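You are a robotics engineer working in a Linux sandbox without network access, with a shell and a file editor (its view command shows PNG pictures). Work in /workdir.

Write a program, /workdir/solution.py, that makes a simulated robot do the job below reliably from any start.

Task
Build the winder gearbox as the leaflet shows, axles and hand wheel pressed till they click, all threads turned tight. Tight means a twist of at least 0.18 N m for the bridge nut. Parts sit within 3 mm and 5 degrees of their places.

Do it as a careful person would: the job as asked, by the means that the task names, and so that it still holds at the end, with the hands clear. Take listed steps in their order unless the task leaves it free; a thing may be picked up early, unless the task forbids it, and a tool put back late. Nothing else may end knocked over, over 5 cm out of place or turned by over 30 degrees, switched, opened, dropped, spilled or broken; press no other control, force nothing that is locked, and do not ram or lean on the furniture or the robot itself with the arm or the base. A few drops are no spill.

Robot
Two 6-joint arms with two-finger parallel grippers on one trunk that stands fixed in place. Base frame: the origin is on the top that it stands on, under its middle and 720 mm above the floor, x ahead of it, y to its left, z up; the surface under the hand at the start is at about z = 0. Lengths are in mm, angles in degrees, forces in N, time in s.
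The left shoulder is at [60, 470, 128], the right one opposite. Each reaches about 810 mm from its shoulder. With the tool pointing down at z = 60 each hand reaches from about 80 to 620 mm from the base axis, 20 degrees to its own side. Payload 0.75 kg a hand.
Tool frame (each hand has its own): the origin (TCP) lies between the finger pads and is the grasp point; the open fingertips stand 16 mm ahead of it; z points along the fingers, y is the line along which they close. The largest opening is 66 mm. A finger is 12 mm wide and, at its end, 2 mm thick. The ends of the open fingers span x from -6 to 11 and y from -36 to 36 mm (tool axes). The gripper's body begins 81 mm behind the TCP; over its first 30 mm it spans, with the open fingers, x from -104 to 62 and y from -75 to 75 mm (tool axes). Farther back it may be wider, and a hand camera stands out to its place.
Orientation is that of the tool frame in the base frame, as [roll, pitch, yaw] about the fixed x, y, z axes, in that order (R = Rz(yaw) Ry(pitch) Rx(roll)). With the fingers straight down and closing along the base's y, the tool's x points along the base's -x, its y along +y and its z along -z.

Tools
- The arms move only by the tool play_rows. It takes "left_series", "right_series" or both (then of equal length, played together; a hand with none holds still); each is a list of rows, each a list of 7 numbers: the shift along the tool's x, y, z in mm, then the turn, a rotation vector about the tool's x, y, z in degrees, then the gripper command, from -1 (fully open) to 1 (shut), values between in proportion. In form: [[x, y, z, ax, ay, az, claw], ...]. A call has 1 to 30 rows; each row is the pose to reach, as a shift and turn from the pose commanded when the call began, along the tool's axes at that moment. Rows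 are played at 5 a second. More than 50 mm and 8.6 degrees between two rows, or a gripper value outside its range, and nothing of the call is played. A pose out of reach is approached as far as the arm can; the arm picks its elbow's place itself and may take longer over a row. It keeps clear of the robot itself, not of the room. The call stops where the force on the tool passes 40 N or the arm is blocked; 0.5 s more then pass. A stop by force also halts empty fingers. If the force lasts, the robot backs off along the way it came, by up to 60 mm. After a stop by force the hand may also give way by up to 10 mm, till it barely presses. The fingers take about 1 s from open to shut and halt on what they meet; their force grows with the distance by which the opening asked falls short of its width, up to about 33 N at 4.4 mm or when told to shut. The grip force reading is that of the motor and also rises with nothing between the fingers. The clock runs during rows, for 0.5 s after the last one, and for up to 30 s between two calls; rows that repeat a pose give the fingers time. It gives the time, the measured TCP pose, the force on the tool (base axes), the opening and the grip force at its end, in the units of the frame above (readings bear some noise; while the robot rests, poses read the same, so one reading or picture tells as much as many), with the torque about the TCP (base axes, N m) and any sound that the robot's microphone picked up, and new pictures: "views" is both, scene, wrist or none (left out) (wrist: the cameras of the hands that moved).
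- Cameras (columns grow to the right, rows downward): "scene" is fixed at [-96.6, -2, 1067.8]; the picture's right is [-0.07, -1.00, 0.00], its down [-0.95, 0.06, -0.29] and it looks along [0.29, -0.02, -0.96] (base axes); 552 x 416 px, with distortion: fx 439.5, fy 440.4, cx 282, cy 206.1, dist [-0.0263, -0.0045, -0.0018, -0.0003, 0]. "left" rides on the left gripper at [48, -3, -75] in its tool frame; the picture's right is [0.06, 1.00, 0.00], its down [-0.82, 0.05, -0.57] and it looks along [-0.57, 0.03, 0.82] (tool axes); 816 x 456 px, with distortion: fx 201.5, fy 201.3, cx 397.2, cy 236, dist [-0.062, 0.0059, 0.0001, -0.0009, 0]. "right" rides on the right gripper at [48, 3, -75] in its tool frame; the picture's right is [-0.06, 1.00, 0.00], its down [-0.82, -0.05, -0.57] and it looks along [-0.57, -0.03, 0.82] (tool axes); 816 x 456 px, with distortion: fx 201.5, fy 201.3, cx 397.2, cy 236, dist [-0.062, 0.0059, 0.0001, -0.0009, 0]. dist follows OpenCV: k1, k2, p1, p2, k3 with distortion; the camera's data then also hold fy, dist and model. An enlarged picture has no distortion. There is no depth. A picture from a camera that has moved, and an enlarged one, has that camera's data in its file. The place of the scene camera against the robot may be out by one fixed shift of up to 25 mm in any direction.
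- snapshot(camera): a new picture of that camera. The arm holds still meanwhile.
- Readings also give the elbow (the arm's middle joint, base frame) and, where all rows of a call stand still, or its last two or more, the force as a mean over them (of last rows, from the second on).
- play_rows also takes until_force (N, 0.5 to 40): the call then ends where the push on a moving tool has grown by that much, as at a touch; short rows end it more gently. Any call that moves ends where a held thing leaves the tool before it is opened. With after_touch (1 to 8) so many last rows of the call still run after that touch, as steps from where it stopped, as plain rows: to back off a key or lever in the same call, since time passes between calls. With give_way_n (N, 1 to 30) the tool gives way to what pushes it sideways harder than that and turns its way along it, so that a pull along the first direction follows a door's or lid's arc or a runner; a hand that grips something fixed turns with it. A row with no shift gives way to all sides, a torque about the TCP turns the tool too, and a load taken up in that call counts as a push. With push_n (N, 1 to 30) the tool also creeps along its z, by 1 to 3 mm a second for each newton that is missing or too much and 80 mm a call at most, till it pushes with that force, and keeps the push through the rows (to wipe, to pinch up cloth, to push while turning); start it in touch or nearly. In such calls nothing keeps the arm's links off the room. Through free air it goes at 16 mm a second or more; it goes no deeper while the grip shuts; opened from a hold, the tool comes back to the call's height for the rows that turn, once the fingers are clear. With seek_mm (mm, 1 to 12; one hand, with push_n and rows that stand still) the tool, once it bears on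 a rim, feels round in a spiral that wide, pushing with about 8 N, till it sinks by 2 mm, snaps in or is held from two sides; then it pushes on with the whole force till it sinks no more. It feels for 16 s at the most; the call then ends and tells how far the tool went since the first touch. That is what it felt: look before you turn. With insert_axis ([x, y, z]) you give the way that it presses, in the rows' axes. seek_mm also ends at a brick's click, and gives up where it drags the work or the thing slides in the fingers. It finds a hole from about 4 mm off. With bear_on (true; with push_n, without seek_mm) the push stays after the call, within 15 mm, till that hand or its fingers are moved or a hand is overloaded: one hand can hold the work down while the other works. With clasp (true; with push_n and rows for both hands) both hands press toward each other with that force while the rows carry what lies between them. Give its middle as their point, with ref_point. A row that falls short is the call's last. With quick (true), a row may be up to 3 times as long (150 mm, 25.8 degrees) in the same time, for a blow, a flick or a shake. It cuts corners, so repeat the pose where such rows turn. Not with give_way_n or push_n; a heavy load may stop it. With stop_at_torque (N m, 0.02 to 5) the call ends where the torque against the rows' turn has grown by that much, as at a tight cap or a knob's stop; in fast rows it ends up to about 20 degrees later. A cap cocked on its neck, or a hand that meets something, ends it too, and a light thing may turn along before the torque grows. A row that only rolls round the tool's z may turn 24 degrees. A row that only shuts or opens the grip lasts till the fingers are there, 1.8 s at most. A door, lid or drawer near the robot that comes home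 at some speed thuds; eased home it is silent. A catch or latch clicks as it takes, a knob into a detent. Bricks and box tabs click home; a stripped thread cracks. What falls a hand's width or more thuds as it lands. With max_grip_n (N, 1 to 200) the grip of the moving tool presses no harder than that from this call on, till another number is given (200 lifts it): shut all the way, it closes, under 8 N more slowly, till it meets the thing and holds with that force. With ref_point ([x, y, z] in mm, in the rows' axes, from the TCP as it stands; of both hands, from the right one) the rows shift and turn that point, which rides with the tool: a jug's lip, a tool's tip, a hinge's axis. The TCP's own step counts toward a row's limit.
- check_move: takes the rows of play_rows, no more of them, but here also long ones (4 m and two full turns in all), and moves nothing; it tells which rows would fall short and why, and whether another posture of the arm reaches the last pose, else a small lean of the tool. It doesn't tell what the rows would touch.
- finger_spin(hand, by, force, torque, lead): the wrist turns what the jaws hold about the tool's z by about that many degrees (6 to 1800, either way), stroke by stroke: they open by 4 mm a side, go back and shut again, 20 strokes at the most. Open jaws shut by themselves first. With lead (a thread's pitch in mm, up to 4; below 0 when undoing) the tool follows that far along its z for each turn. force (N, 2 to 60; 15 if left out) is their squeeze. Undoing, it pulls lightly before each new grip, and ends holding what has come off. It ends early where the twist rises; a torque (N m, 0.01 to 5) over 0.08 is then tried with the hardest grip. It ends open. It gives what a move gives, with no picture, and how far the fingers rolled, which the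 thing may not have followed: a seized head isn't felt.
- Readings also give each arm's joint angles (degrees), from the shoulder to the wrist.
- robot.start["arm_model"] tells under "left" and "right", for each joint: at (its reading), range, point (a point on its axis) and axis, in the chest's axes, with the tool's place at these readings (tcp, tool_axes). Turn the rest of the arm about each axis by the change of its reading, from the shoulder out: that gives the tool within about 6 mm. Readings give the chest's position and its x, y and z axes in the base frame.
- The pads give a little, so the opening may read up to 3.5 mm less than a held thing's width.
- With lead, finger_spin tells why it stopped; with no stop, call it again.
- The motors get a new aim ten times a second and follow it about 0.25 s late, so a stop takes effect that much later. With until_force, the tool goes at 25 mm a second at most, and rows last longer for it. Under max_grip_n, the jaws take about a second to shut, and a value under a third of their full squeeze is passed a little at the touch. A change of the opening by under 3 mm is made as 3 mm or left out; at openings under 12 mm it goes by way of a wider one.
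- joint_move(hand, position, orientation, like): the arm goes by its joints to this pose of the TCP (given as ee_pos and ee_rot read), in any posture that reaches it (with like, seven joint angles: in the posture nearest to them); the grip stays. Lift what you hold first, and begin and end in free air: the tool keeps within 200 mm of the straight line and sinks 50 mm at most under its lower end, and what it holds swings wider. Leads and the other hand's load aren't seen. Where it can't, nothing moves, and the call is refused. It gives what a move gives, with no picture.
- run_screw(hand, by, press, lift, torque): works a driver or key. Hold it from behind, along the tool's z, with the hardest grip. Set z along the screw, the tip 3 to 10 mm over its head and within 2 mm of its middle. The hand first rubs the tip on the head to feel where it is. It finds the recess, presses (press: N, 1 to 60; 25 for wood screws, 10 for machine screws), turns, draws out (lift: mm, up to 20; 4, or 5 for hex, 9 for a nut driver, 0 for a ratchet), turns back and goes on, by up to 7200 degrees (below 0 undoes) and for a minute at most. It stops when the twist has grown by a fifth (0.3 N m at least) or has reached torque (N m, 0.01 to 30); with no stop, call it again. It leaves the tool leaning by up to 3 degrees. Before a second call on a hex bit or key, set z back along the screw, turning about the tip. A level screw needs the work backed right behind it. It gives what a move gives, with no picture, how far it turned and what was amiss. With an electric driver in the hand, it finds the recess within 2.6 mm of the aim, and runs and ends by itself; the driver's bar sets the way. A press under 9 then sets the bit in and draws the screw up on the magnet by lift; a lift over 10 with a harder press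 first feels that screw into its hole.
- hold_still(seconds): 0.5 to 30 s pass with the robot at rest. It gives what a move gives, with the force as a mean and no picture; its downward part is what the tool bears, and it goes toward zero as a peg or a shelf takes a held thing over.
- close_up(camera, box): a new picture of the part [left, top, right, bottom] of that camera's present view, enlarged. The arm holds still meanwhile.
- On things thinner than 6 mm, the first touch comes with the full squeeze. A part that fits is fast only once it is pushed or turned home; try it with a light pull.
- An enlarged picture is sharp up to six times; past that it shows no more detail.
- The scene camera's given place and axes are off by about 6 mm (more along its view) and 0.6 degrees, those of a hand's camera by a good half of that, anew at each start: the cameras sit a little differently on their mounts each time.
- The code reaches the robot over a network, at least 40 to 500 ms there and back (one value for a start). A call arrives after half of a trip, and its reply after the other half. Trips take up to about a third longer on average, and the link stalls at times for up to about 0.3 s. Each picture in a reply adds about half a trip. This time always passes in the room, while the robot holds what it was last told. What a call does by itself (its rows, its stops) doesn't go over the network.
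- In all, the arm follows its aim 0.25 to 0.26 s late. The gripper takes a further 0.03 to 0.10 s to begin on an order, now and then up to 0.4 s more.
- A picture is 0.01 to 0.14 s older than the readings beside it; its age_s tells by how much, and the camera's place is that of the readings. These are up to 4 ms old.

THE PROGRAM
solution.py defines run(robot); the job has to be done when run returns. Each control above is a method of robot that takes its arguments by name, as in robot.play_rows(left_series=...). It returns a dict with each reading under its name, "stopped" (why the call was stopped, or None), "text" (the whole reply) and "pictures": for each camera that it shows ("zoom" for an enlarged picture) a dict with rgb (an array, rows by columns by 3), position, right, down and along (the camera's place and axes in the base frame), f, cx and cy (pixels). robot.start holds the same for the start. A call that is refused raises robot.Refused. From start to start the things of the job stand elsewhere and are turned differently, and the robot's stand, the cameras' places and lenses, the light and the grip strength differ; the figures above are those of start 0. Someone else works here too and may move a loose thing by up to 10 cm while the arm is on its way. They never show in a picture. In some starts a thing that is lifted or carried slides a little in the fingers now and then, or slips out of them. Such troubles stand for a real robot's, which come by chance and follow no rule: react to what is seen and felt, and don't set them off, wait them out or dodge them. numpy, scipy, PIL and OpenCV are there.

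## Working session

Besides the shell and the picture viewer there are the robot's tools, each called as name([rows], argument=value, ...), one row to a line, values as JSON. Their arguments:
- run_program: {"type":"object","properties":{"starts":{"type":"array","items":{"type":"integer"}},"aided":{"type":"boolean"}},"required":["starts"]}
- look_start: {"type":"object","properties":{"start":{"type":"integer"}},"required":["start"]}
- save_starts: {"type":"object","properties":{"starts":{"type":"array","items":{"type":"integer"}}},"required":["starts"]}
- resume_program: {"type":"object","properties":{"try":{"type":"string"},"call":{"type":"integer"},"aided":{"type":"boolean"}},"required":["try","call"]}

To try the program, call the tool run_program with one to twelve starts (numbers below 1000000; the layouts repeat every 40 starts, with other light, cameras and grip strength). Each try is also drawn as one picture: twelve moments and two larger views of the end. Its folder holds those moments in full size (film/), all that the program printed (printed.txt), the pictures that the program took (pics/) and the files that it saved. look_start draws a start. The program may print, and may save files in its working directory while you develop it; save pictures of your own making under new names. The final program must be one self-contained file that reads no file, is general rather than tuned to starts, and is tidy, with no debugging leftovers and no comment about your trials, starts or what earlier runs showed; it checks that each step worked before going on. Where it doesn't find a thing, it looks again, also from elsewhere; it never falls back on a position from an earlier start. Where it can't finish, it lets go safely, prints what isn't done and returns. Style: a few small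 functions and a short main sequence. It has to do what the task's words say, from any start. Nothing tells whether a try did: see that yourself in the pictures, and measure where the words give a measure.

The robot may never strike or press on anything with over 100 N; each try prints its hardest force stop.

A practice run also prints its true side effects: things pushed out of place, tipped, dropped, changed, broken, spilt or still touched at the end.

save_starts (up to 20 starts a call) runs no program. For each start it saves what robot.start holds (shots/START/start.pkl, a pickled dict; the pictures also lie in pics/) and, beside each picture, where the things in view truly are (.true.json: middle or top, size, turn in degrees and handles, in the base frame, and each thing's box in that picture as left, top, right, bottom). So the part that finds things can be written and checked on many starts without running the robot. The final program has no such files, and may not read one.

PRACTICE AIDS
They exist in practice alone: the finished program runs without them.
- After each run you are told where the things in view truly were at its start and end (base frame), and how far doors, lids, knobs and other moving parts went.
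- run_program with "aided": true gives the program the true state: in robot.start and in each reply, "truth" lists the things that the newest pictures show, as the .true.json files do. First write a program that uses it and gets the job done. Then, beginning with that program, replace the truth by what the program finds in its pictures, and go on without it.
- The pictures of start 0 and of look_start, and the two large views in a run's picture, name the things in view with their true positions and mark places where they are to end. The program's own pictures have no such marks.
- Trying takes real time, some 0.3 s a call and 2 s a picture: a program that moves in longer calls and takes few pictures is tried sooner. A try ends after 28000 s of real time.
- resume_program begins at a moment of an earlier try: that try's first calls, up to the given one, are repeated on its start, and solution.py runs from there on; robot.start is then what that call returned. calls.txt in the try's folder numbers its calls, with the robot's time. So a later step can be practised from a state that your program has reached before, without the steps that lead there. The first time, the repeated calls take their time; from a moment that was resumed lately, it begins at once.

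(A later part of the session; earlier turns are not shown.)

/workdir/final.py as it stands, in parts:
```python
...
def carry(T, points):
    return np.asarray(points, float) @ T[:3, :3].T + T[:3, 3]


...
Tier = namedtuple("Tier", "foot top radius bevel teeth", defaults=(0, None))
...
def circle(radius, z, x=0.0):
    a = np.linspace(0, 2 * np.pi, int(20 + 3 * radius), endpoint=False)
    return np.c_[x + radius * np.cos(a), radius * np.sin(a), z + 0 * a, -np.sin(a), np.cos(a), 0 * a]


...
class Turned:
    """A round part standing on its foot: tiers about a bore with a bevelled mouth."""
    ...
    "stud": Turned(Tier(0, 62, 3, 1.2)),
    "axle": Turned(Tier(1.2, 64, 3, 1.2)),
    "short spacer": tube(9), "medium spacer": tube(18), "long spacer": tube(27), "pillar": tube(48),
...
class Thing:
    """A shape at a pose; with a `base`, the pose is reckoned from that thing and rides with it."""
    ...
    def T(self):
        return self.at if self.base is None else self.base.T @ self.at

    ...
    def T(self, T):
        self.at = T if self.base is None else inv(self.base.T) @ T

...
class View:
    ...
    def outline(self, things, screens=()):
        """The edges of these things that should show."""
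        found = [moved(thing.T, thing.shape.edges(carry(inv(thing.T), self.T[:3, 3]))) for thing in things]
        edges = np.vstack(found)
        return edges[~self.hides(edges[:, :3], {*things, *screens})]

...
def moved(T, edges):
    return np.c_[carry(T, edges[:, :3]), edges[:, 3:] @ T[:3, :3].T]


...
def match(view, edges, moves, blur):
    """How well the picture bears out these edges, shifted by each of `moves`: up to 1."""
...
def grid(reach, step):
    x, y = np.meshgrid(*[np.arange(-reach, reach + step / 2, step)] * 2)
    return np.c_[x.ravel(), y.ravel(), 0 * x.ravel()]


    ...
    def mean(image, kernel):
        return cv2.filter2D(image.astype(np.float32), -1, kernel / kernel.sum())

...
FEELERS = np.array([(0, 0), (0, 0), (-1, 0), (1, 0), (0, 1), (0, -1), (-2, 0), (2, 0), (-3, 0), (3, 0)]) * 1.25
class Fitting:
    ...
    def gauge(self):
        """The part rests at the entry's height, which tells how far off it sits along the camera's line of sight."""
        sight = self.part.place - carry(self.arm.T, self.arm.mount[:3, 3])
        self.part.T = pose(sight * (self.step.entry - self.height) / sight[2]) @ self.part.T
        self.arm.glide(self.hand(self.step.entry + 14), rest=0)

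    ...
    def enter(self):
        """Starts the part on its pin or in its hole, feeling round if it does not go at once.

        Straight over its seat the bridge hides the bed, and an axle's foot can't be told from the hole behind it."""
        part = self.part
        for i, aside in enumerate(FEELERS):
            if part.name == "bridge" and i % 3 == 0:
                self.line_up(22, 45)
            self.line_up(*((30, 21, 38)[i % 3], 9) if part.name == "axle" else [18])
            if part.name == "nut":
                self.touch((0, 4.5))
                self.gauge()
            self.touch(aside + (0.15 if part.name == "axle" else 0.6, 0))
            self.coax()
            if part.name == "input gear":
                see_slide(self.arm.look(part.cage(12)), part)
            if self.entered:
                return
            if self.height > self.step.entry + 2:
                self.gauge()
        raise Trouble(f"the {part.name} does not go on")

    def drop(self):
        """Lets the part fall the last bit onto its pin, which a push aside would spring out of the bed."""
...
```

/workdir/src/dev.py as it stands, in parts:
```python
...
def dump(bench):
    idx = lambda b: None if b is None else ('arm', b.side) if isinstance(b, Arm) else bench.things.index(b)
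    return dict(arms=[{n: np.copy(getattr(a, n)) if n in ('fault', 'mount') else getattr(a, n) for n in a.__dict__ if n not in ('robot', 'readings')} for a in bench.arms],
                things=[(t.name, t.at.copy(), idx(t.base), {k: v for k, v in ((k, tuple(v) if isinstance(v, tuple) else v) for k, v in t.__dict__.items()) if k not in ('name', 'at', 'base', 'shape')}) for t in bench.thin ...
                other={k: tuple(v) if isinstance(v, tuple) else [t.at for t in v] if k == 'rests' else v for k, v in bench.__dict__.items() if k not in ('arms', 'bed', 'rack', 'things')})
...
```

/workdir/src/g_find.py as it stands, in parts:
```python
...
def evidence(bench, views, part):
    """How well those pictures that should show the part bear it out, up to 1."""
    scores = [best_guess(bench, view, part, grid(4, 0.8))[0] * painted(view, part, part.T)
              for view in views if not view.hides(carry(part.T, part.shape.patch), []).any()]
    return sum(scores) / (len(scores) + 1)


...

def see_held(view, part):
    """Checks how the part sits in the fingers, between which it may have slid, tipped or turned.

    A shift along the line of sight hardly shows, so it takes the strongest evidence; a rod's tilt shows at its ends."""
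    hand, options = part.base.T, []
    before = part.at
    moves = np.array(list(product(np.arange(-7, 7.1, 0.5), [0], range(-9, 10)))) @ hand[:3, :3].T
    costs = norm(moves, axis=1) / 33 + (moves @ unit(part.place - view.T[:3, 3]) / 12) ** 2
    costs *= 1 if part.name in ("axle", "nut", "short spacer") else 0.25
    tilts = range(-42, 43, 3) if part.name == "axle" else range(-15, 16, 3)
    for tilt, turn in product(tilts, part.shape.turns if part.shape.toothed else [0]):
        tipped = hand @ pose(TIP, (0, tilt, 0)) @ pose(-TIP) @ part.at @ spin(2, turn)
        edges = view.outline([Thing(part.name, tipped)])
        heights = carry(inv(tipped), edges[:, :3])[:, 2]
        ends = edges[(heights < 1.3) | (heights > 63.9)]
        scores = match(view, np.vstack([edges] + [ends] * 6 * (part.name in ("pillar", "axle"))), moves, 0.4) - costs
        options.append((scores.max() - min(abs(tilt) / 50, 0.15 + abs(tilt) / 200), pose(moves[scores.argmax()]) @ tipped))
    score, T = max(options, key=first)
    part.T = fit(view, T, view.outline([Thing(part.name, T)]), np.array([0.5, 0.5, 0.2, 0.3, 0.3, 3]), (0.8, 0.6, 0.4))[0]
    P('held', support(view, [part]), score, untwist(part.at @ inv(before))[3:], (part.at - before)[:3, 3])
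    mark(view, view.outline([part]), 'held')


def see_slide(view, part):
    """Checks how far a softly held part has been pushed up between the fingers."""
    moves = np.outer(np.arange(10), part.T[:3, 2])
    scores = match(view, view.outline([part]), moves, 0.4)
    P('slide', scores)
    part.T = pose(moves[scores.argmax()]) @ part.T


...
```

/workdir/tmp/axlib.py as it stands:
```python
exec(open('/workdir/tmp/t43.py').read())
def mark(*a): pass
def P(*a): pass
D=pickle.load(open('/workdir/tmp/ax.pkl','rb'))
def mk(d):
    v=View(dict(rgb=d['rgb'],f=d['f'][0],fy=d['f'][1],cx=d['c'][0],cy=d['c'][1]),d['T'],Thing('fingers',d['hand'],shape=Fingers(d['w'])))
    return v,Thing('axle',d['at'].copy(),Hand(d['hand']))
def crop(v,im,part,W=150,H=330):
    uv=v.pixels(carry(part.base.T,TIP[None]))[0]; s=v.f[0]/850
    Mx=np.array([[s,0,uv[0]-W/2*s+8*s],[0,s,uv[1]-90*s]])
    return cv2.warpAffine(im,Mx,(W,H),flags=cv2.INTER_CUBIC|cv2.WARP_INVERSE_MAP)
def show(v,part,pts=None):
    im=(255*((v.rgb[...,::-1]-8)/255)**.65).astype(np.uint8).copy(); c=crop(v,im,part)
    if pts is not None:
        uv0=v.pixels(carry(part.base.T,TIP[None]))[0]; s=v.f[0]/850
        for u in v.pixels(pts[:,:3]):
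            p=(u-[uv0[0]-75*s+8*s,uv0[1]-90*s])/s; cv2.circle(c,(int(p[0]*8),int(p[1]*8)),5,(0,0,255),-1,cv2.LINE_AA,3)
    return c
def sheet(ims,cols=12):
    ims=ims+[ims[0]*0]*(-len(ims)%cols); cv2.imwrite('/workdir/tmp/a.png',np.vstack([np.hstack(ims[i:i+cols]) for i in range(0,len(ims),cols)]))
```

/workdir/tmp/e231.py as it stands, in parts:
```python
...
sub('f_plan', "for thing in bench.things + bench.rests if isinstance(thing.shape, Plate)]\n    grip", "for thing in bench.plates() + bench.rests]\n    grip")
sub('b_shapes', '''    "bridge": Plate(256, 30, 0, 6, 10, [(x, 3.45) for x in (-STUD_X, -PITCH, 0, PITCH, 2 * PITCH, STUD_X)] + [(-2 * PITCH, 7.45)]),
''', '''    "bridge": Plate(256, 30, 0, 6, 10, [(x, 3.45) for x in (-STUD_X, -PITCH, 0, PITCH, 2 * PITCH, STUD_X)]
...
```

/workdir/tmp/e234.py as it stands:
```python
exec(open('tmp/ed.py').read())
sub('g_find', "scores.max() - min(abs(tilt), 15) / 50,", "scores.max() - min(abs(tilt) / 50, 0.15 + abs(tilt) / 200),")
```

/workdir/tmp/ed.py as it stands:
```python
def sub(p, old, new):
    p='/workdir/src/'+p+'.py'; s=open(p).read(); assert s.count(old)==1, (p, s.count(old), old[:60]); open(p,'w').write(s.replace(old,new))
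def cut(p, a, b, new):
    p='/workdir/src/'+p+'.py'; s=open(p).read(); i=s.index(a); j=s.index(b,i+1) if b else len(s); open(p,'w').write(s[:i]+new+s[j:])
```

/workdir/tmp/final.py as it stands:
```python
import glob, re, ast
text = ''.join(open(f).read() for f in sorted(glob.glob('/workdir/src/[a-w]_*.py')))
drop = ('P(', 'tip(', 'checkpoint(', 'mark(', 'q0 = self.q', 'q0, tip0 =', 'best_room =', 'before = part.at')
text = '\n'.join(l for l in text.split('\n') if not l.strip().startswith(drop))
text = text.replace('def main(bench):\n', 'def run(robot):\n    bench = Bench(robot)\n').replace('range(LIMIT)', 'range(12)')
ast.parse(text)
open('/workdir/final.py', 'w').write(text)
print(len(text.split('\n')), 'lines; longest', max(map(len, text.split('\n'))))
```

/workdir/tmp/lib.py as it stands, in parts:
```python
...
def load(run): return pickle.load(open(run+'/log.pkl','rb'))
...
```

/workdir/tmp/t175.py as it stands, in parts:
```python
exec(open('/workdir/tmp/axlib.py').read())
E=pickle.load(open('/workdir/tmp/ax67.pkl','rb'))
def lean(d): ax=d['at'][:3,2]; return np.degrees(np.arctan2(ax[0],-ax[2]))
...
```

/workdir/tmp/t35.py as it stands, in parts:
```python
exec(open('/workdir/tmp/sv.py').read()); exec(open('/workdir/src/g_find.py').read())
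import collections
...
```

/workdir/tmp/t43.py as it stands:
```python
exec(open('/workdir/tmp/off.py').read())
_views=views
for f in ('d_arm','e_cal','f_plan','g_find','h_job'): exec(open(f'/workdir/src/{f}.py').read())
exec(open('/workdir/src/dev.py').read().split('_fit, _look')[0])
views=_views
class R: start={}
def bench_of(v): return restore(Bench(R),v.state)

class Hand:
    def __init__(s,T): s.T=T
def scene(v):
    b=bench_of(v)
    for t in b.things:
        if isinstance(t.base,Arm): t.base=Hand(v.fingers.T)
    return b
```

```bash
cd /workdir && cat > tmp/e235.py <<'EOF'
exec(open('tmp/ed.py').read())
sub('g_find', '''def see_held(view, part):
    """Checks how the part sits in the fingers, between which it may have slid, tipped or turned.

    A shift along the line of sight hardly shows, so it takes the strongest evidence; a rod's tilt shows at its ends."""
''', '''def match_held(view, part, moves):
    """How well the picture bears out a held part, shifted by each of `moves`.

    A rod's tilt shows at its ends; the rim of an axle's top is faint, and only its sharpness tells it from shading."""
    edges = view.outline([part])
    heights = carry(inv(part.T), edges[:, :3])[:, 2]
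    edges = np.vstack([edges] + [edges[heights < 1.3]] * 6 * (part.name in ("pillar", "axle")))
    scores, top = match(view, edges, moves, 0.4), edges[:len(heights)][heights > 63.9]
    if part.name != "axle":
        return scores
    about = moves[:, None] + grid(0.4, 0.2) @ part.T[:3, :3].T
    sharp = match(view, top, about.reshape(-1, 3), 0.15).reshape(len(moves), -1).max(1)
    return np.average([scores, sharp], axis=0, weights=[len(edges) + 1, 6 * len(top)])


def see_held(view, part):
    """Checks how the part sits in the fingers, between which it may have slid, tipped or turned.

    A shift along the line of sight hardly shows, so it takes the strongest evidence."""
''')
sub('g_find', '''        edges = view.outline([Thing(part.name, tipped)])
        heights = carry(inv(tipped), edges[:, :3])[:, 2]
        ends = edges[(heights < 1.3) | (heights > 63.9)]
        scores = match(view, np.vstack([edges] + [ends] * 6 * (part.name in ("pillar", "axle"))), moves, 0.4) - costs
''', '''        scores = match_held(view, Thing(part.name, tipped), moves) - costs
''')
EOF
python3 tmp/e235.py; cat > tmp/t176.py <<'EOF'
exec(open('/workdir/tmp/axlib.py').read())
new=see_held
old_src=open('/workdir/old/src_v17/g_find.py').read(); a=old_src.index('def see_held'); exec(old_src[a:old_src.index('def see_slide')]); old=see_held
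E=pickle.load(open('/workdir/tmp/ax67.pkl','rb'))
def lean(at): ax=at[:3,2]; return np.degrees(np.arctan2(ax[0],-ax[2]))
part_=int(sys.argv[1]); R=[]
S=E[:4]+[d for i,d in enumerate(D) if (d['run'][9:] not in('40',) or i%6==0) and (lean(d['at'])>4 or i%4==0)]
for d in S[part_::2]:
    res=[]
    for f in (old,new):
        v,p=mk(d); t0=time.time(); f(v,p); res.append(p.at.copy())
    R.append((d['run'],d['n'],res))
    print(d['run'][9:],d['n'],'%.0f'%lean(d['at']),*['tilt %5.1f foot %s'%(lean(r)-lean(d['at']),np.round((inv(d['at'])@r)[:3,3]@d['at'][:3,:3].T,1)) for r in res],'%.1fs'%(time.time()-t0),sep='\t',flush=True)
pickle.dump(R,open(f'/workdir/tmp/r176_{part_}.pkl','wb'))
EOF
export OMP_NUM_THREADS=1 OPENBLAS_NUM_THREADS=1; (timeout 280 python3 tmp/t176.py 0 > tmp/o0.txt 2>&1 &) ; timeout 280 python3 tmp/t176.py 1 > tmp/o1.txt 2>&1; sleep 3; cat tmp/o0.txt tmp/o1.txt | sort -n -s -k1,1
```

```text
12	85	-0	tilt  -0.0 foot [0.4 0.  0. ]	tilt   0.2 foot [0.1 0.  0. ]	3.5s
12	165	8	tilt   0.1 foot [0.4 0.1 1. ]	tilt   0.1 foot [0.4 0.1 1. ]	2.7s
12	133	8	tilt   3.0 foot [-0.2  0.1 -0.3]	tilt   0.1 foot [0. 0. 0.]	3.2s
12	190	-0	tilt   0.1 foot [ 0.1 -0.   0. ]	tilt   0.1 foot [ 0.1 -0.   0. ]	4.0s
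16	140	8	tilt   2.9 foot [-0.3  0.   0.7]	tilt   0.0 foot [0.2 0.  0. ]	2.9s
16	166	8	tilt  -2.9 foot [ 4.9 -0.1  3.2]	tilt   0.1 foot [0.1 0.  0. ]	2.7s
17	425	-8	tilt   3.0 foot [-0.5 -0.  -0.8]	tilt   0.1 foot [-0.5  0.1  0. ]	3.1s
18	255	-55	tilt   0.0 foot [ 1.  -0.3  0. ]	tilt   0.0 foot [ 1.  -0.3  0. ]	2.8s
19	338	-0	tilt   0.0 foot [0. 0. 0.]	tilt   0.0 foot [0. 0. 0.]	3.7s
19	140	-8	tilt   0.1 foot [-0.3 -0.   0. ]	tilt   0.0 foot [-0.2 -0.   0. ]	3.3s
21	360	-0	tilt  -3.1 foot [ 1.4 -0.  -0. ]	tilt  -3.2 foot [ 1.7 -0.  -0.1]	3.8s
21	106	-24	tilt   0.1 foot [ 0.5  0.1 -0.9]	tilt  -0.1 foot [ 0.   0.1 -0. ]	3.4s
21	451	-24	tilt   0.0 foot [-0.4 -0.1 -0. ]	tilt  -0.1 foot [-0.3 -0.1  0.1]	3.6s
22	97	8	tilt   3.0 foot [-0.1 -0.  -0.2]	tilt   0.0 foot [-0.1  0.  -0. ]	2.8s
22	144	8	tilt   0.0 foot [-0.5 -0.   0. ]	tilt   0.0 foot [-0.5 -0.   0. ]	2.8s
22	122	-0	tilt   0.1 foot [-0.6  0.   0. ]	tilt   0.1 foot [-0.6  0.   0. ]	3.4s
22	167	8	tilt   0.1 foot [ 0.1 -0.  -1. ]	tilt  -0.0 foot [-0.4 -0.   0. ]	2.5s
27	84	8	tilt   3.0 foot [-0.5 -0.1  0.7]	tilt  -0.0 foot [ 0.4 -0.  -0. ]	2.9s
27	138	8	tilt  -3.0 foot [5.7 0.2 2.1]	tilt   0.0 foot [-0.1  0.  -0. ]	3.2s
27	189	0	tilt   0.1 foot [-0.5 -0.   1. ]	tilt   0.1 foot [ 0.1 -0.   0. ]	3.6s
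27	113	8	tilt  -0.0 foot [ 5.  -0.3  0. ]	tilt   0.2 foot [ 0.4 -0.   0.1]	3.5s
27	164	8	tilt   3.0 foot [-0.6  0.1  0.7]	tilt   0.1 foot [-0.  0.  0.]	2.8s
28	204	-8	tilt   0.1 foot [-0.1  0.1  0. ]	tilt   0.1 foot [-0.1  0.1  0. ]	3.7s
30	105	8	tilt   0.1 foot [-0.  0.  0.]	tilt   0.1 foot [-0.  0.  0.]	2.5s
30	157	8	tilt   0.1 foot [-0.2  0.  -0. ]	tilt   0.1 foot [-0.2  0.  -0. ]	3.1s
30	129	8	tilt   3.0 foot [-1.2 -0.  -0.2]	tilt   0.1 foot [-1.1  0.1 -0. ]	3.0s
30	189	8	tilt   3.0 foot [-0.8 -0.   0.8]	tilt   0.2 foot [-0.3 -0.   0.1]	2.7s
31	83	-24	tilt   0.1 foot [-0.1 -0.   1.1]	tilt   0.1 foot [-0.1 -0.   1.1]	3.4s
31	191	0	tilt   0.1 foot [ 0.3 -0.   0. ]	tilt   0.2 foot [-1.4  0.1  2. ]	3.5s
31	139	8	tilt   0.1 foot [-0.4 -0.1  0. ]	tilt   0.1 foot [-0.4 -0.1  0. ]	3.1s
32	130	5	tilt  -2.9 foot [ 6. -0.  2.]	tilt  -0.0 foot [5.1 0.1 0. ]	2.9s
32	154	5	tilt  -3.0 foot [6.8 0.1 1. ]	tilt  -6.0 foot [ 6.4 -0.   0.9]	2.4s
32	186	5	tilt   0.0 foot [-0.4 -0.1  0. ]	tilt   0.0 foot [-0.4 -0.1  0. ]	2.6s
32	215	5	tilt  -3.0 foot [ 3.5 -0.  -0.2]	tilt  -3.0 foot [ 3.9 -0.  -0.2]	2.7s
32	237	5	tilt   0.1 foot [ 5.6 -0.1  3. ]	tilt   3.0 foot [ 0.  -0.   0.8]	3.2s
32	289	0	tilt   0.1 foot [0.1 0.  0. ]	tilt   0.1 foot [0.1 0.  0. ]	3.2s
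32	121	8	tilt  -3.0 foot [3.1 0.1 2.2]	tilt  -3.0 foot [3.1 0.1 2.2]	2.9s
32	143	5	tilt  -3.0 foot [ 6.9 -0.   1. ]	tilt   0.1 foot [0.2 0.  0. ]	3.1s
32	169	5	tilt   0.0 foot [ 4.1 -0.   0. ]	tilt   0.0 foot [ 4.1 -0.   0. ]	2.6s
32	203	5	tilt  -5.9 foot [ 6.  -0.1  0.5]	tilt   0.0 foot [0.1 0.  0. ]	2.7s
32	231	5	tilt  -6.0 foot [ 6.9 -0.  -0.5]	tilt   0.1 foot [ 0.1 -0.   0. ]	2.8s
32	264	8	tilt  -0.0 foot [ 0.  -0.1 -0. ]	tilt  -0.0 foot [ 0.  -0.1 -0. ]	2.4s
32	380	0	tilt  -0.2 foot [-0.1 -0.  -0. ]	tilt  -0.1 foot [-0.3 -0.  -0. ]	2.9s
40	96	11	tilt   0.1 foot [-0.  0. -0.]	tilt   0.1 foot [-0.  0. -0.]	2.4s
40	220	17	tilt  -0.0 foot [-0.1 -0.  -0. ]	tilt  -0.0 foot [-0.1 -0.  -0. ]	1.9s
40	324	17	tilt  -0.0 foot [-0.2 -0.1 -0. ]	tilt  -0.0 foot [-0.2 -0.1 -0. ]	1.8s
40	430	16	tilt  -0.0 foot [-0.1  0.1 -0. ]	tilt  -6.0 foot [2.9 0.  0.7]	2.0s
40	603	17	tilt  33.0 foot [-17.4  -0.1 -12.8]	tilt  -8.9 foot [4.7 0.1 2.3]	2.1s
40	735	17	tilt  -0.0 foot [-0.6 -0.  -1. ]	tilt  -9.0 foot [ 5.1 -0.1  1.3]	2.0s
40	892	17	tilt  39.0 foot [-17.1  -0.1 -14.2]	tilt  -9.0 foot [ 5.6 -0.   1.3]	2.3s
40	149	18	tilt  42.0 foot [-15.6   0.4 -13.4]	tilt  -9.0 foot [5.2 0.  1.1]	2.1s
40	261	17	tilt  -0.0 foot [-0.1 -0.  -0. ]	tilt  -0.0 foot [-0.1 -0.  -0. ]	2.0s
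40	380	17	tilt   0.0 foot [ 0. -0.  0.]	tilt   0.0 foot [ 0. -0.  0.]	2.0s
40	552	11	tilt  -2.9 foot [ 0.3  0.2 -0.8]	tilt   0.1 foot [-0.1 -0.1 -0. ]	2.2s
40	675	17	tilt  33.0 foot [-17.4  -0.  -12.6]	tilt  -0.0 foot [-0.4  0.   0. ]	1.9s
40	822	17	tilt   0.0 foot [0.2 0.  0.1]	tilt  -9.0 foot [ 4.5 -0.   2.2]	2.0s
40	957	17	tilt   0.0 foot [-0.  0. -0.]	tilt  -8.9 foot [4.5 0.1 1.2]	2.1s
41	117	-0	tilt   0.0 foot [-0.6 -0.   0. ]	tilt  -0.0 foot [-0.4 -0.  -0. ]	3.5s
41	214	-0	tilt   0.0 foot [0.2 0.  0. ]	tilt   0.0 foot [0.2 0.  0. ]	3.9s
42	134	8	tilt   0.1 foot [0.1 0.  0. ]	tilt   0.0 foot [ 0.2  0.  -0. ]	2.7s
42	142	8	tilt   3.1 foot [ 0.1 -0.2 -0.3]	tilt   0.1 foot [-0.  -0.1  0. ]	2.9s
43	102	24	tilt   2.9 foot [-2.6  0.  -1.6]	tilt   0.0 foot [0.1 0.1 0. ]	1.5s
43	125	27	tilt   0.0 foot [-0.9 -0.2  0.1]	tilt   0.0 foot [-0.9 -0.2  0.1]	1.2s
43	148	30	tilt  -0.2 foot [ 0.2 -0.1  0.1]	tilt  -0.2 foot [ 0.2 -0.1  0.1]	1.3s
43	168	30	tilt  -0.1 foot [ 0.1 -0.1  0. ]	tilt  -0.1 foot [ 0.1 -0.1  0. ]	1.2s
43	112	27	tilt   2.9 foot [-2.2  0.1 -1.6]	tilt   2.9 foot [-2.2  0.1 -1.6]	1.5s
43	136	30	tilt  -0.2 foot [ 0.1 -0.1  0.1]	tilt  -0.2 foot [ 0.1 -0.1  0.1]	1.3s
43	158	30	tilt  -0.1 foot [ 0.2 -0.   0.1]	tilt  -0.1 foot [ 0.2 -0.   0.1]	1.2s
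43	245	-24	tilt   0.2 foot [-0.3  0.1  0.1]	tilt   0.1 foot [-0.1  0.1  0.1]	3.5s
44	108	-24	tilt   0.0 foot [-0.7  0.   0.1]	tilt   0.0 foot [-0.7  0.   0.1]	3.4s
45	133	8	tilt   3.0 foot [ 0.1 -0.2 -0.3]	tilt   0.0 foot [-0.   0.1 -0. ]	2.7s
45	190	0	tilt   0.0 foot [0.  0.1 0. ]	tilt   0.0 foot [0.  0.1 0. ]	3.8s
45	83	-24	tilt  -0.0 foot [-0.3  0.1  0.1]	tilt  -0.0 foot [-0.3  0.1  0.1]	3.5s
45	163	8	tilt   0.1 foot [0.6 0.  0. ]	tilt   0.0 foot [1. 0. 0.]	2.9s
46	156	0	tilt   0.1 foot [-0.1  0.1  0. ]	tilt   0.1 foot [-0.1  0.1  0. ]	3.6s
47	142	-8	tilt   0.2 foot [0.2 0.1 0. ]	tilt   0.2 foot [0.2 0.1 0. ]	3.6s
47	222	-16	tilt   0.1 foot [-0.   0.1  0.1]	tilt   0.1 foot [-0.   0.1  0.1]	3.6s
48	140	-0	tilt   0.1 foot [-0.1  0.   0. ]	tilt   0.1 foot [-0.1  0.   0. ]	3.0s
49	112	0	tilt   0.0 foot [-0.1 -0.  -0. ]	tilt   0.0 foot [-0.1 -0.  -0. ]	3.4s
50	86	-24	tilt   0.1 foot [-0.   0.   0.1]	tilt  -0.0 foot [0.5 0.  0. ]	3.4s
50	143	8	tilt   3.0 foot [-0.1 -0.  -0.3]	tilt   0.1 foot [-0.1 -0.  -0. ]	2.7s
50	138	8	tilt   0.1 foot [-0.1 -0.  -0. ]	tilt   0.1 foot [-0.1 -0.  -0. ]	2.6s
50	172	8	tilt   0.1 foot [ 0.5 -0.1  0. ]	tilt   0.1 foot [ 0.5 -0.1  0. ]	2.7s
51	146	-16	tilt  -0.0 foot [-0.3 -0.  -0. ]	tilt  -0.0 foot [-0.3 -0.  -0. ]	3.5s
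51	197	8	tilt   0.1 foot [-0.3  0.  -0. ]	tilt   0.1 foot [-0.3  0.  -0. ]	2.5s
51	171	8	tilt   0.1 foot [0.4 0.  0. ]	tilt   0.1 foot [0.4 0.  0. ]	2.9s
52	105	0	tilt   0.1 foot [-0.2  0.1  0. ]	tilt   0.1 foot [-0.2  0.1  0. ]	3.6s
53	88	8	tilt   0.1 foot [ 0.5 -0.   1. ]	tilt   0.1 foot [ 0.5 -0.   1. ]	2.9s
53	135	8	tilt  -0.1 foot [ 0.5  0.  -0. ]	tilt  -0.1 foot [ 0.5  0.  -0. ]	2.5s
53	186	8	tilt   3.0 foot [-0.9 -0.  -0.1]	tilt   0.0 foot [-0.8  0.   0. ]	2.5s
53	112	8	tilt   3.0 foot [-0.4  0.1 -0.2]	tilt  -0.1 foot [-0.4  0.   0. ]	2.4s
53	162	8	tilt   3.0 foot [-0.5  0.  -0.2]	tilt  -0.0 foot [-0.5  0.  -0. ]	2.3s
54	164	8	tilt   2.9 foot [ 0.1 -0.  -0.3]	tilt  -0.1 foot [ 0.1  0.  -0. ]	2.7s
54	141	-0	tilt  -0.0 foot [0.1 0.1 0. ]	tilt  -0.0 foot [0.1 0.1 0. ]	3.4s
55	192	0	tilt  -0.1 foot [ 0.1  0.1 -0. ]	tilt  -0.1 foot [ 0.1  0.1 -0. ]	3.5s
55	111	-8	tilt   2.9 foot [-0.7 -0.1  0.1]	tilt   0.0 foot [-0. -0.  0.]	3.6s
60	128	-0	tilt   0.2 foot [-0.4 -0.1  0. ]	tilt   0.2 foot [-0.4 -0.1  0. ]	3.3s
60	209	-24	tilt   0.1 foot [0.2 0.  0. ]	tilt   0.1 foot [0.2 0.  0. ]	3.2s
61	112	-24	tilt  -0.0 foot [-0. -0. -0.]	tilt  -0.0 foot [-0. -0. -0.]	3.5s
61	371	-24	tilt  -0.1 foot [0.  0.  0.1]	tilt   0.0 foot [-0.1  0.   0. ]	3.3s
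61	280	-24	tilt   0.1 foot [ 0.6  0.1 -0.9]	tilt  -0.0 foot [ 0.2  0.1 -0.1]	3.0s
67	109	8	tilt   6.1 foot [-2.5 -0.2 -0.5]	tilt   0.1 foot [0.7 0.  0.1]	2.7s
67	123	8	tilt   9.0 foot [-4.8 -0.1 -1.9]	tilt   0.1 foot [0.2 0.1 1.1]	2.5s
67	115	8	tilt   0.1 foot [0.7 0.1 0.1]	tilt   0.0 foot [0.4 0.1 1. ]	2.8s
67	139	8	tilt   0.1 foot [ 0.8 -0.1  0.1]	tilt   0.1 foot [0.2 0.1 1.1]	2.4s
67	84	8	tilt   0.1 foot [ 0.  -0.1  0. ]	tilt   0.1 foot [ 0.  -0.1  0. ]	2.3s
```

```bash
cd /workdir && cat > tmp/t177.py <<'EOF'
exec(open('/workdir/tmp/axlib.py').read())
def lean(d): ax=d['at'][:3,2]; return np.degrees(np.arctan2(ax[0],-ax[2]))
rs=np.arange(1.5,2.01,.05); A=[]
for d in D:
    if not -4<lean(d)<9 or d['run'][9:] in ('40','32'): continue
    view,part=mk(d); moves=np.array(list(product(np.arange(-1.4,1.5,.1),np.arange(-.6,.61,.1),[0])))@d['hand'][:3,:3].T
    A.append([match(view,moved(part.T,circle(r,64)),moves,.15).max() for r in rs])
A=np.array(A); print(len(A),rs,A.mean(0),np.bincount(A.argmax(1)),sep='\n')
EOF
python3 tmp/t177.py
cat > tmp/e236.py <<'EOF'
exec(open('tmp/ed.py').read())
sub('b_shapes', '"axle": Turned(Tier(1.2, 64, 3, 1.2))', '"axle": Turned(Tier(1.2, 64, 3, 1.3))')
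sub('h_job', '''        Straight over its seat the bridge hides the bed, and an axle's foot can't be told from the hole behind it."""
        part = self.part
        for i, aside in enumerate(FEELERS):
''', '''        Straight over its seat the bridge hides the bed, and an axle's foot can't be told from the hole behind it.
        An axle that keeps missing may have been misjudged, so it is judged afresh."""
        part, gripped = self.part, self.part.at
        for i, aside in enumerate(FEELERS):
''')
sub('h_job', '''            if self.height > self.step.entry + 2:
                self.gauge()
''', '''            if self.height > self.step.entry + 2:
                self.gauge()
            if part.name == "axle" and i % 5 == 4:
                part.at = gripped
''')
EOF
python3 tmp/e236.py
cat > tmp/t178.py <<'EOF'
exec(open('/workdir/tmp/axlib.py').read())
E=pickle.load(open('/workdir/tmp/ax67.pkl','rb'))
def lean(at): ax=at[:3,2]; return np.degrees(np.arctan2(ax[0],-ax[2]))
part_=int(sys.argv[1])
S=E[:4]+[d for i,d in enumerate(D) if d['run'][9:] not in('40','32') and (-4<lean(d['at'])<4 or 4<lean(d['at'])<12 and i%3==0 or d['run'][9:]=='61' and d['n'] in (156,190))]
for d in S[part_::2]:
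    v,p=mk(d); see_held(v,p); r=p.at
    print(d['run'][9:],d['n'],'%.0f'%lean(d['at']),'tilt %5.1f foot %s'%(lean(r)-lean(d['at']),np.round((inv(d['at'])@r)[:3,3]@d['at'][:3,:3].T,1)),sep='\t',flush=True)
EOF
export OMP_NUM_THREADS=1 OPENBLAS_NUM_THREADS=1; (timeout 200 python3 tmp/t178.py 0 > tmp/o0.txt 2>&1 &) ; timeout 200 python3 tmp/t178.py 1 > tmp/o1.txt 2>&1; sleep 4; cat tmp/o0.txt tmp/o1.txt | sort -n -s -k1,1 | paste - -
```

```text
108
[1.5  1.55 1.6  1.65 1.7  1.75 1.8  1.85 1.9  1.95 2.  ]
[0.64 0.68 0.69 0.7  0.69 0.68 0.67 0.65 0.64 0.62 0.59]
[11  9 24 20 21  6  3  2  3  3  6]
12	85	-0	tilt   0.2 foot [0.1 0.  0. ]	12	165	8	tilt   0.1 foot [0.5 0.  1. ]
12	202	-0	tilt  -0.0 foot [-0.3 -0.1  0. ]	12	111	0	tilt   0.1 foot [0.1 0.  0. ]
12	190	-0	tilt   0.1 foot [ 0.1 -0.   0. ]	16	192	0	tilt   0.1 foot [ 0.2 -0.   0. ]
16	166	8	tilt   0.1 foot [0.1 0.  0. ]	17	445	-0	tilt   0.1 foot [-0.1  0.1  0. ]
17	370	0	tilt   0.0 foot [ 0.  -0.1 -0. ]	17	473	0	tilt  -0.0 foot [ 0.4  0.1 -0. ]
18	325	-0	tilt  -0.1 foot [-0.1 -0.1 -0. ]	19	115	0	tilt   0.0 foot [ 0.1 -0.1 -0. ]
19	338	-0	tilt   0.0 foot [0. 0. 0.]	19	88	0	tilt   0.0 foot [-0.3 -0.  -0. ]
19	306	0	tilt   0.1 foot [-0.6 -0.2 -0. ]	19	362	-0	tilt  -0.1 foot [-0.3  0.   0. ]
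20	118	0	tilt   0.1 foot [-0.2 -0.1  1. ]	21	349	-0	tilt  -0.1 foot [ 0.8 -0.2 -1. ]
21	371	-3	tilt  -0.0 foot [-1.5 -0.  -0. ]	21	127	0	tilt  -0.1 foot [ 0.3 -0.2 -0. ]
21	360	-0	tilt  -3.2 foot [ 1.7 -0.  -0.1]	21	420	0	tilt   0.0 foot [ 0.1 -0.3 -0. ]
22	189	-0	tilt   0.1 foot [-0.1  0.   0. ]	22	122	-0	tilt   0.0 foot [-0.4  0.  -0. ]
27	189	0	tilt   0.1 foot [ 0.2 -0.   0. ]	27	138	8	tilt   0.0 foot [-0.1  0.  -0. ]
28	145	-0	tilt  -3.0 foot [ 1.1 -0.2  1. ]	28	254	0	tilt   0.1 foot [0.  0.1 0. ]
28	126	0	tilt   0.1 foot [ 0.4 -0.   0. ]	28	229	-0	tilt   0.1 foot [-0.5 -0.   0. ]
30	157	8	tilt   0.1 foot [-0.2 -0.  -0. ]	31	164	0	tilt   0.2 foot [-0.7  0.   1. ]
31	191	0	tilt   0.2 foot [-1.4  0.1  2. ]	41	97	-0	tilt   0.2 foot [-0.   0.1  0. ]
41	190	0	tilt   0.1 foot [0.1 0.1 0. ]	41	117	-0	tilt  -0.0 foot [-0.4 -0.  -0. ]
41	214	-0	tilt   0.1 foot [0.2 0.  0. ]	42	142	8	tilt   0.1 foot [ 0.  -0.1  0. ]
42	198	0	tilt   0.1 foot [ 0. -0.  0.]	42	167	-0	tilt   0.1 foot [0.4 0.  0. ]
43	218	-0	tilt  -0.0 foot [-0.2 -0.1 -0. ]	44	133	0	tilt  -0.0 foot [0.8 0.1 0. ]
44	180	0	tilt  -0.1 foot [0.7 0.1 0. ]	44	158	-0	tilt   0.1 foot [-0.2  0.1  2. ]
45	190	0	tilt   0.0 foot [0.  0.1 0. ]	45	110	0	tilt   0.1 foot [0.2 0.  0. ]
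46	108	0	tilt   0.1 foot [-0.1  0.1  0. ]	46	156	0	tilt   0.1 foot [-0.1  0.1  0. ]
46	85	-0	tilt   0.1 foot [-0.2  0.1  0. ]	46	130	0	tilt   0.1 foot [-0.   0.1  0. ]
46	181	0	tilt   0.1 foot [-0.3  0.   0. ]	47	117	0	tilt   0.1 foot [-0.2 -0.1 -0. ]
47	164	0	tilt   0.0 foot [ 0.2 -0.1 -0. ]	48	140	-0	tilt   0.1 foot [-0.1  0.   0. ]
48	197	0	tilt   0.2 foot [0.1 0.  0. ]	48	173	0	tilt   0.2 foot [-0.1  0.1  0. ]
49	112	0	tilt   0.0 foot [-0.1 -0.  -0. ]	49	165	-0	tilt   0.0 foot [-0.  -0.1 -0. ]
49	84	0	tilt   0.1 foot [0.1 0.  0. ]	49	137	0	tilt   0.1 foot [ 0. -0.  0.]
49	188	0	tilt   0.0 foot [-0. -0. -0.]	50	143	8	tilt   0.1 foot [-0. -0.  0.]
50	195	-0	tilt   0.1 foot [-0.2  0.   0. ]	51	120	0	tilt  -0.0 foot [-0.1  0.  -0. ]
51	171	8	tilt   0.1 foot [0.5 0.  0. ]	52	85	-0	tilt   0.2 foot [-0.3  0.   0. ]
52	131	-0	tilt   0.1 foot [-0.2  0.1  0. ]	52	179	0	tilt   0.0 foot [-0.1  0.   0. ]
52	105	0	tilt   0.1 foot [-0.1  0.1  0. ]	52	155	0	tilt   0.1 foot [-0.3  0.   0. ]
53	135	8	tilt   0.0 foot [0.6 0.  0. ]	54	141	-0	tilt  -0.0 foot [0.1 0.1 0. ]
54	191	-0	tilt   0.0 foot [-0. -0. -0.]	55	147	0	tilt  -0.1 foot [ 0.6  0.1 -1. ]
55	192	0	tilt  -0.1 foot [ 0.   0.1 -0. ]	55	169	0	tilt   0.0 foot [-0.2  0.1  0. ]
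60	128	-0	tilt   0.1 foot [-0.4 -0.1  0. ]	60	186	0	tilt   0.1 foot [ 0.1 -0.2  0. ]
60	141	0	tilt  -0.1 foot [ 0.3  0.  -1. ]	61	156	0	tilt -24.0 foot [ 9.4 -0.  -2.1]
61	299	0	tilt   0.0 foot [ 0.1 -0.2  1. ]	61	131	0	tilt   0.0 foot [ 0.2 -0.1  0. ]
61	190	0	tilt -42.0 foot [17.3 -0.1 -9.3]	61	345	0	tilt   0.1 foot [-0.1 -0.1  0. ]
67	109	8	tilt   0.1 foot [0.7 0.  0.1]	67	123	8	tilt   0.1 foot [0.2 0.1 1.1]
67	115	8	tilt   0.2 foot [0.7 0.  0.1]	67	139	8	tilt   0.1 foot [0.3 0.  1.1]
```

```bash
cd /workdir && cat > tmp/t179.py <<'EOF'
exec(open('/workdir/tmp/axlib.py').read())
E=pickle.load(open('/workdir/tmp/ax67.pkl','rb'))
def lean(at): ax=at[:3,2]; return np.degrees(np.arctan2(ax[0],-ax[2]))
S=E[:3]+[d for d in D if (d['run'][9:],d['n']) in (('31',191),('44',158),('28',145),('21',349),('31',164),('16',140))]
src=open('/workdir/src/g_find.py').read(); exec(src[src.index('def match_held'):src.index('def see_held')].replace('0.15)',sys.argv[1]+')'))
ims=[]
for d in S:
    v,p=mk(d); c0=show(v,p,v.outline([p])); see_held(v,p); r=p.at; ims+=[show(v,p),c0,show(v,p,v.outline([p]))]
    print(sys.argv[1],d['run'][9:],d['n'],'%.0f'%lean(d['at']),'tilt %5.1f foot %s'%(lean(r)-lean(d['at']),np.round((inv(d['at'])@r)[:3,3]@d['at'][:3,:3].T,1)),sep='\t',flush=True)
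if sys.argv[1]=='0.2': sheet(ims)
EOF
export OMP_NUM_THREADS=1 OPENBLAS_NUM_THREADS=1; python3 tmp/t179.py 0.25 > tmp/o0.txt & python3 tmp/t179.py 0.2; wait; cat tmp/o0.txt
python3 - <<'EOF'
import cv2, numpy as np
ims=[]
for s in (64,65,66,68,69,70,71):
    im=cv2.imread(f'/workdir/runs/099_start{s}/film.png'); a=im[400:600,960:1280]; a=cv2.resize(a,(640,400),interpolation=cv2.INTER_CUBIC); cv2.putText(a,str(s),(5,390),0,1,(0,255,255),2); ims.append(a)
import glob
print(sorted(glob.glob('/workdir/runs/099_start64/film/*'))[-4:])
ims=[]
for s in (64,65,66,68,69,70,71):
    f=sorted(glob.glob(f'/workdir/runs/099_start{s}/pics/*zoom.png'),key=lambda f:int(f.split('/')[-1].split('_')[0]))[-1]; a=cv2.resize(cv2.imread(f),(470,263)); cv2.putText(a,str(s),(5,250),0,1,(0,255,255),2); ims.append(a)
ims.append(ims[0]*0)
cv2.imwrite('/workdir/tmp/b.png',np.vstack([np.hstack(ims[:4]),np.hstack(ims[4:])]))
EOF
```

```text
0.2	67	109	8	tilt   0.1 foot [0.7 0.  0.1]
0.2	67	115	8	tilt   0.2 foot [0.7 0.  0.1]
0.2	67	123	8	tilt   0.1 foot [0.2 0.1 1.1]
0.2	16	140	8	tilt   0.0 foot [ 0.2 -0.   0. ]
0.2	28	145	-0	tilt  -3.0 foot [ 1.1 -0.2  1. ]
0.2	31	164	0	tilt   0.2 foot [-0.7  0.   1. ]
0.2	31	191	0	tilt   0.2 foot [-1.4  0.1  2. ]
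0.2	44	158	-0	tilt   0.1 foot [-0.2  0.1  2. ]
0.2	21	349	-0	tilt  -0.1 foot [ 0.8 -0.2 -1. ]
0.25	67	109	8	tilt   0.1 foot [0.7 0.  0.1]
0.25	67	115	8	tilt   0.2 foot [0.7 0.  0.1]
0.25	67	123	8	tilt   0.1 foot [0.2 0.1 1.1]
0.25	16	140	8	tilt   0.0 foot [ 0.2 -0.   0. ]
0.25	28	145	-0	tilt  -2.9 foot [ 1.7 -0.1  0. ]
0.25	31	164	0	tilt   0.2 foot [-0.7  0.   1. ]
0.25	31	191	0	tilt   0.2 foot [-1.4  0.1  2. ]
0.25	44	158	-0	tilt   0.1 foot [-0.2  0.1  2. ]
0.25	21	349	-0	tilt  -0.1 foot [ 0.8 -0.2 -1. ]
['/workdir/runs/099_start64/film/08_1093s.png', '/workdir/runs/099_start64/film/09_1349s.png', '/workdir/runs/099_start64/film/10_1582s.png', '/workdir/runs/099_start64/film/11_1941s.png']
```

View /workdir/tmp/a.png

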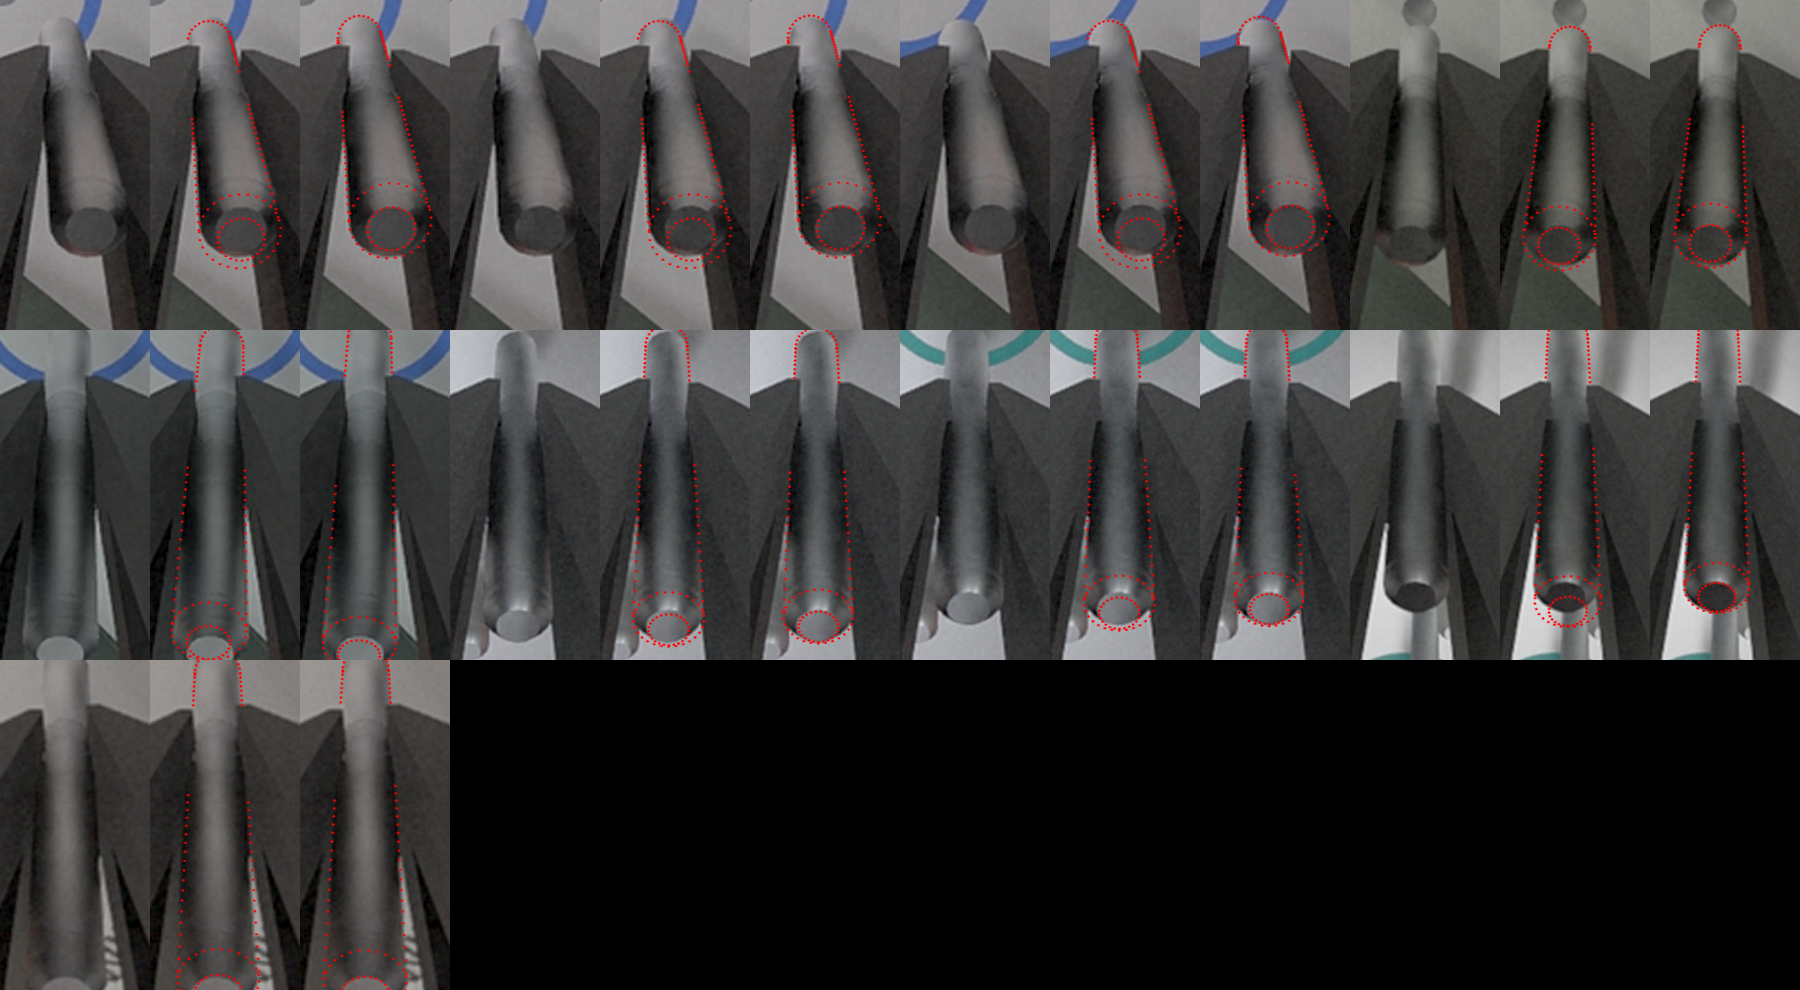

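View /workdir/tmp/b.png

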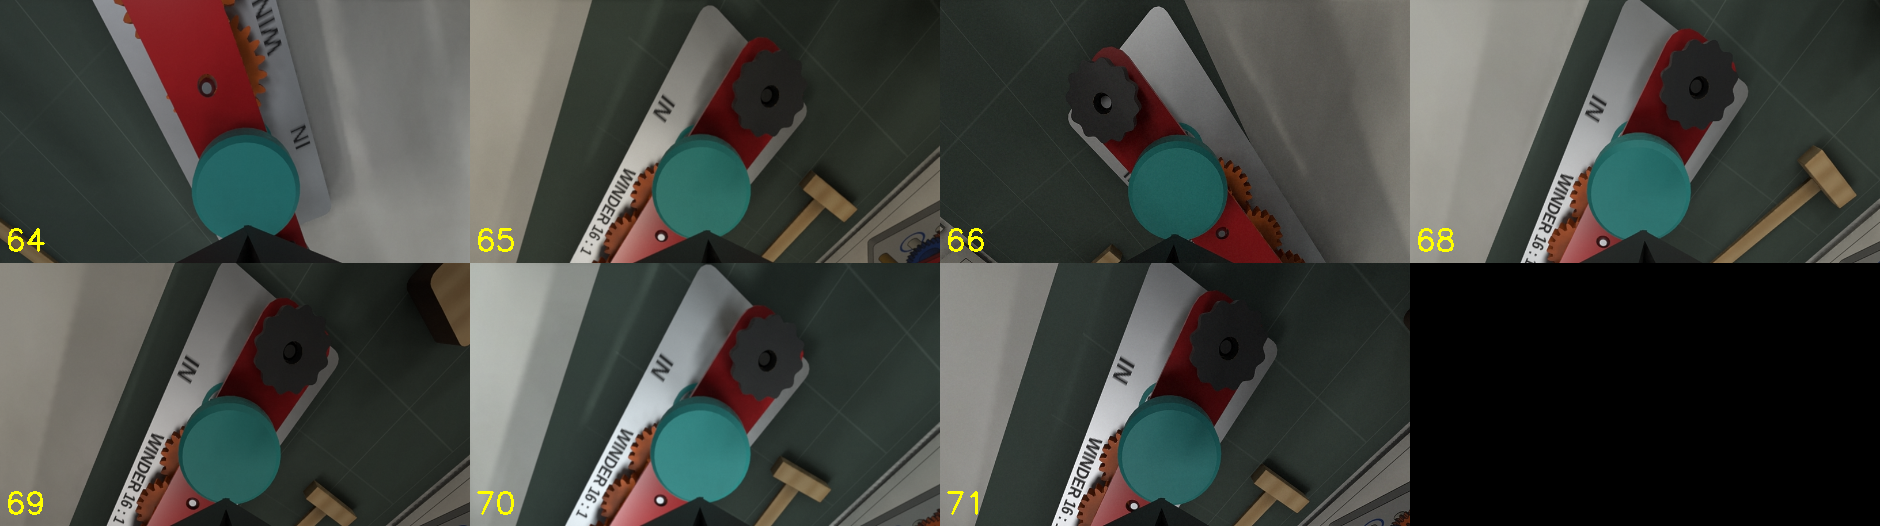

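```bash
cd /workdir && cp -r src old/src_v18 && python3 tmp/final.py && cp final.py solution.py && cp final.py old/final_v18.py && grep -nE "\bP\(|tip\(|checkpoint|mark\(|LIMIT|traceback|open\(" final.py; python3 tmp/lint.py | grep -v "unused local"; diff old/final_v17.py final.py; python3 -c "import solution"
```

```text
1964 lines; longest 124
undefined top above
unused: ['run', 'upturned']
unused attrs: []
unknown attrs: ['Refused', '_replace', 'as_euler', 'as_rotvec', 'bevel', 'cost', 'entry', 'foot', 'goal', 'lean', 'lstsq', 'normal', 'pick_yaw', 'place_yaw', 'points', 'setter', 'solve', 'start', 'teeth', 'top', 'uv', 'x', 'z']
281c281
<     "axle": Turned(Tier(1.2, 64, 3, 1.2)),
---
>     "axle": Turned(Tier(1.2, 64, 3, 1.3)),
1221a1222,1236
> def match_held(view, part, moves):
>     """How well the picture bears out a held part, shifted by each of `moves`.
> 
>     A rod's tilt shows at its ends; the rim of an axle's top is faint, and only its sharpness tells it from shading."""
>     edges = view.outline([part])
>     heights = carry(inv(part.T), edges[:, :3])[:, 2]
>     edges = np.vstack([edges] + [edges[heights < 1.3]] * 6 * (part.name in ("pillar", "axle")))
>     scores, top = match(view, edges, moves, 0.4), edges[:len(heights)][heights > 63.9]
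>     if part.name != "axle":
>         return scores
>     about = moves[:, None] + grid(0.4, 0.2) @ part.T[:3, :3].T
>     sharp = match(view, top, about.reshape(-1, 3), 0.15).reshape(len(moves), -1).max(1)
>     return np.average([scores, sharp], axis=0, weights=[len(edges) + 1, 6 * len(top)])
> 
> 
1225c1240
<     A shift along the line of sight hardly shows, so it takes the strongest evidence; a rod's tilt shows at its ends."""
---
>     A shift along the line of sight hardly shows, so it takes the strongest evidence."""
1233,1236c1248
<         edges = view.outline([Thing(part.name, tipped)])
<         heights = carry(inv(tipped), edges[:, :3])[:, 2]
<         ends = edges[(heights < 1.3) | (heights > 63.9)]
<         scores = match(view, np.vstack([edges] + [ends] * 6 * (part.name in ("pillar", "axle"))), moves, 0.4) - costs
---
>         scores = match_held(view, Thing(part.name, tipped), moves) - costs
1549,1550c1561,1563
<         Straight over its seat the bridge hides the bed, and an axle's foot can't be told from the hole behind it."""
<         part = self.part
---
>         Straight over its seat the bridge hides the bed, and an axle's foot can't be told from the hole behind it.
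>         An axle that keeps missing may have been misjudged, so it is judged afresh."""
>         part, gripped = self.part, self.part.at
1565a1579,1580
>             if part.name == "axle" and i % 5 == 4:
>                 part.at = gripped
```

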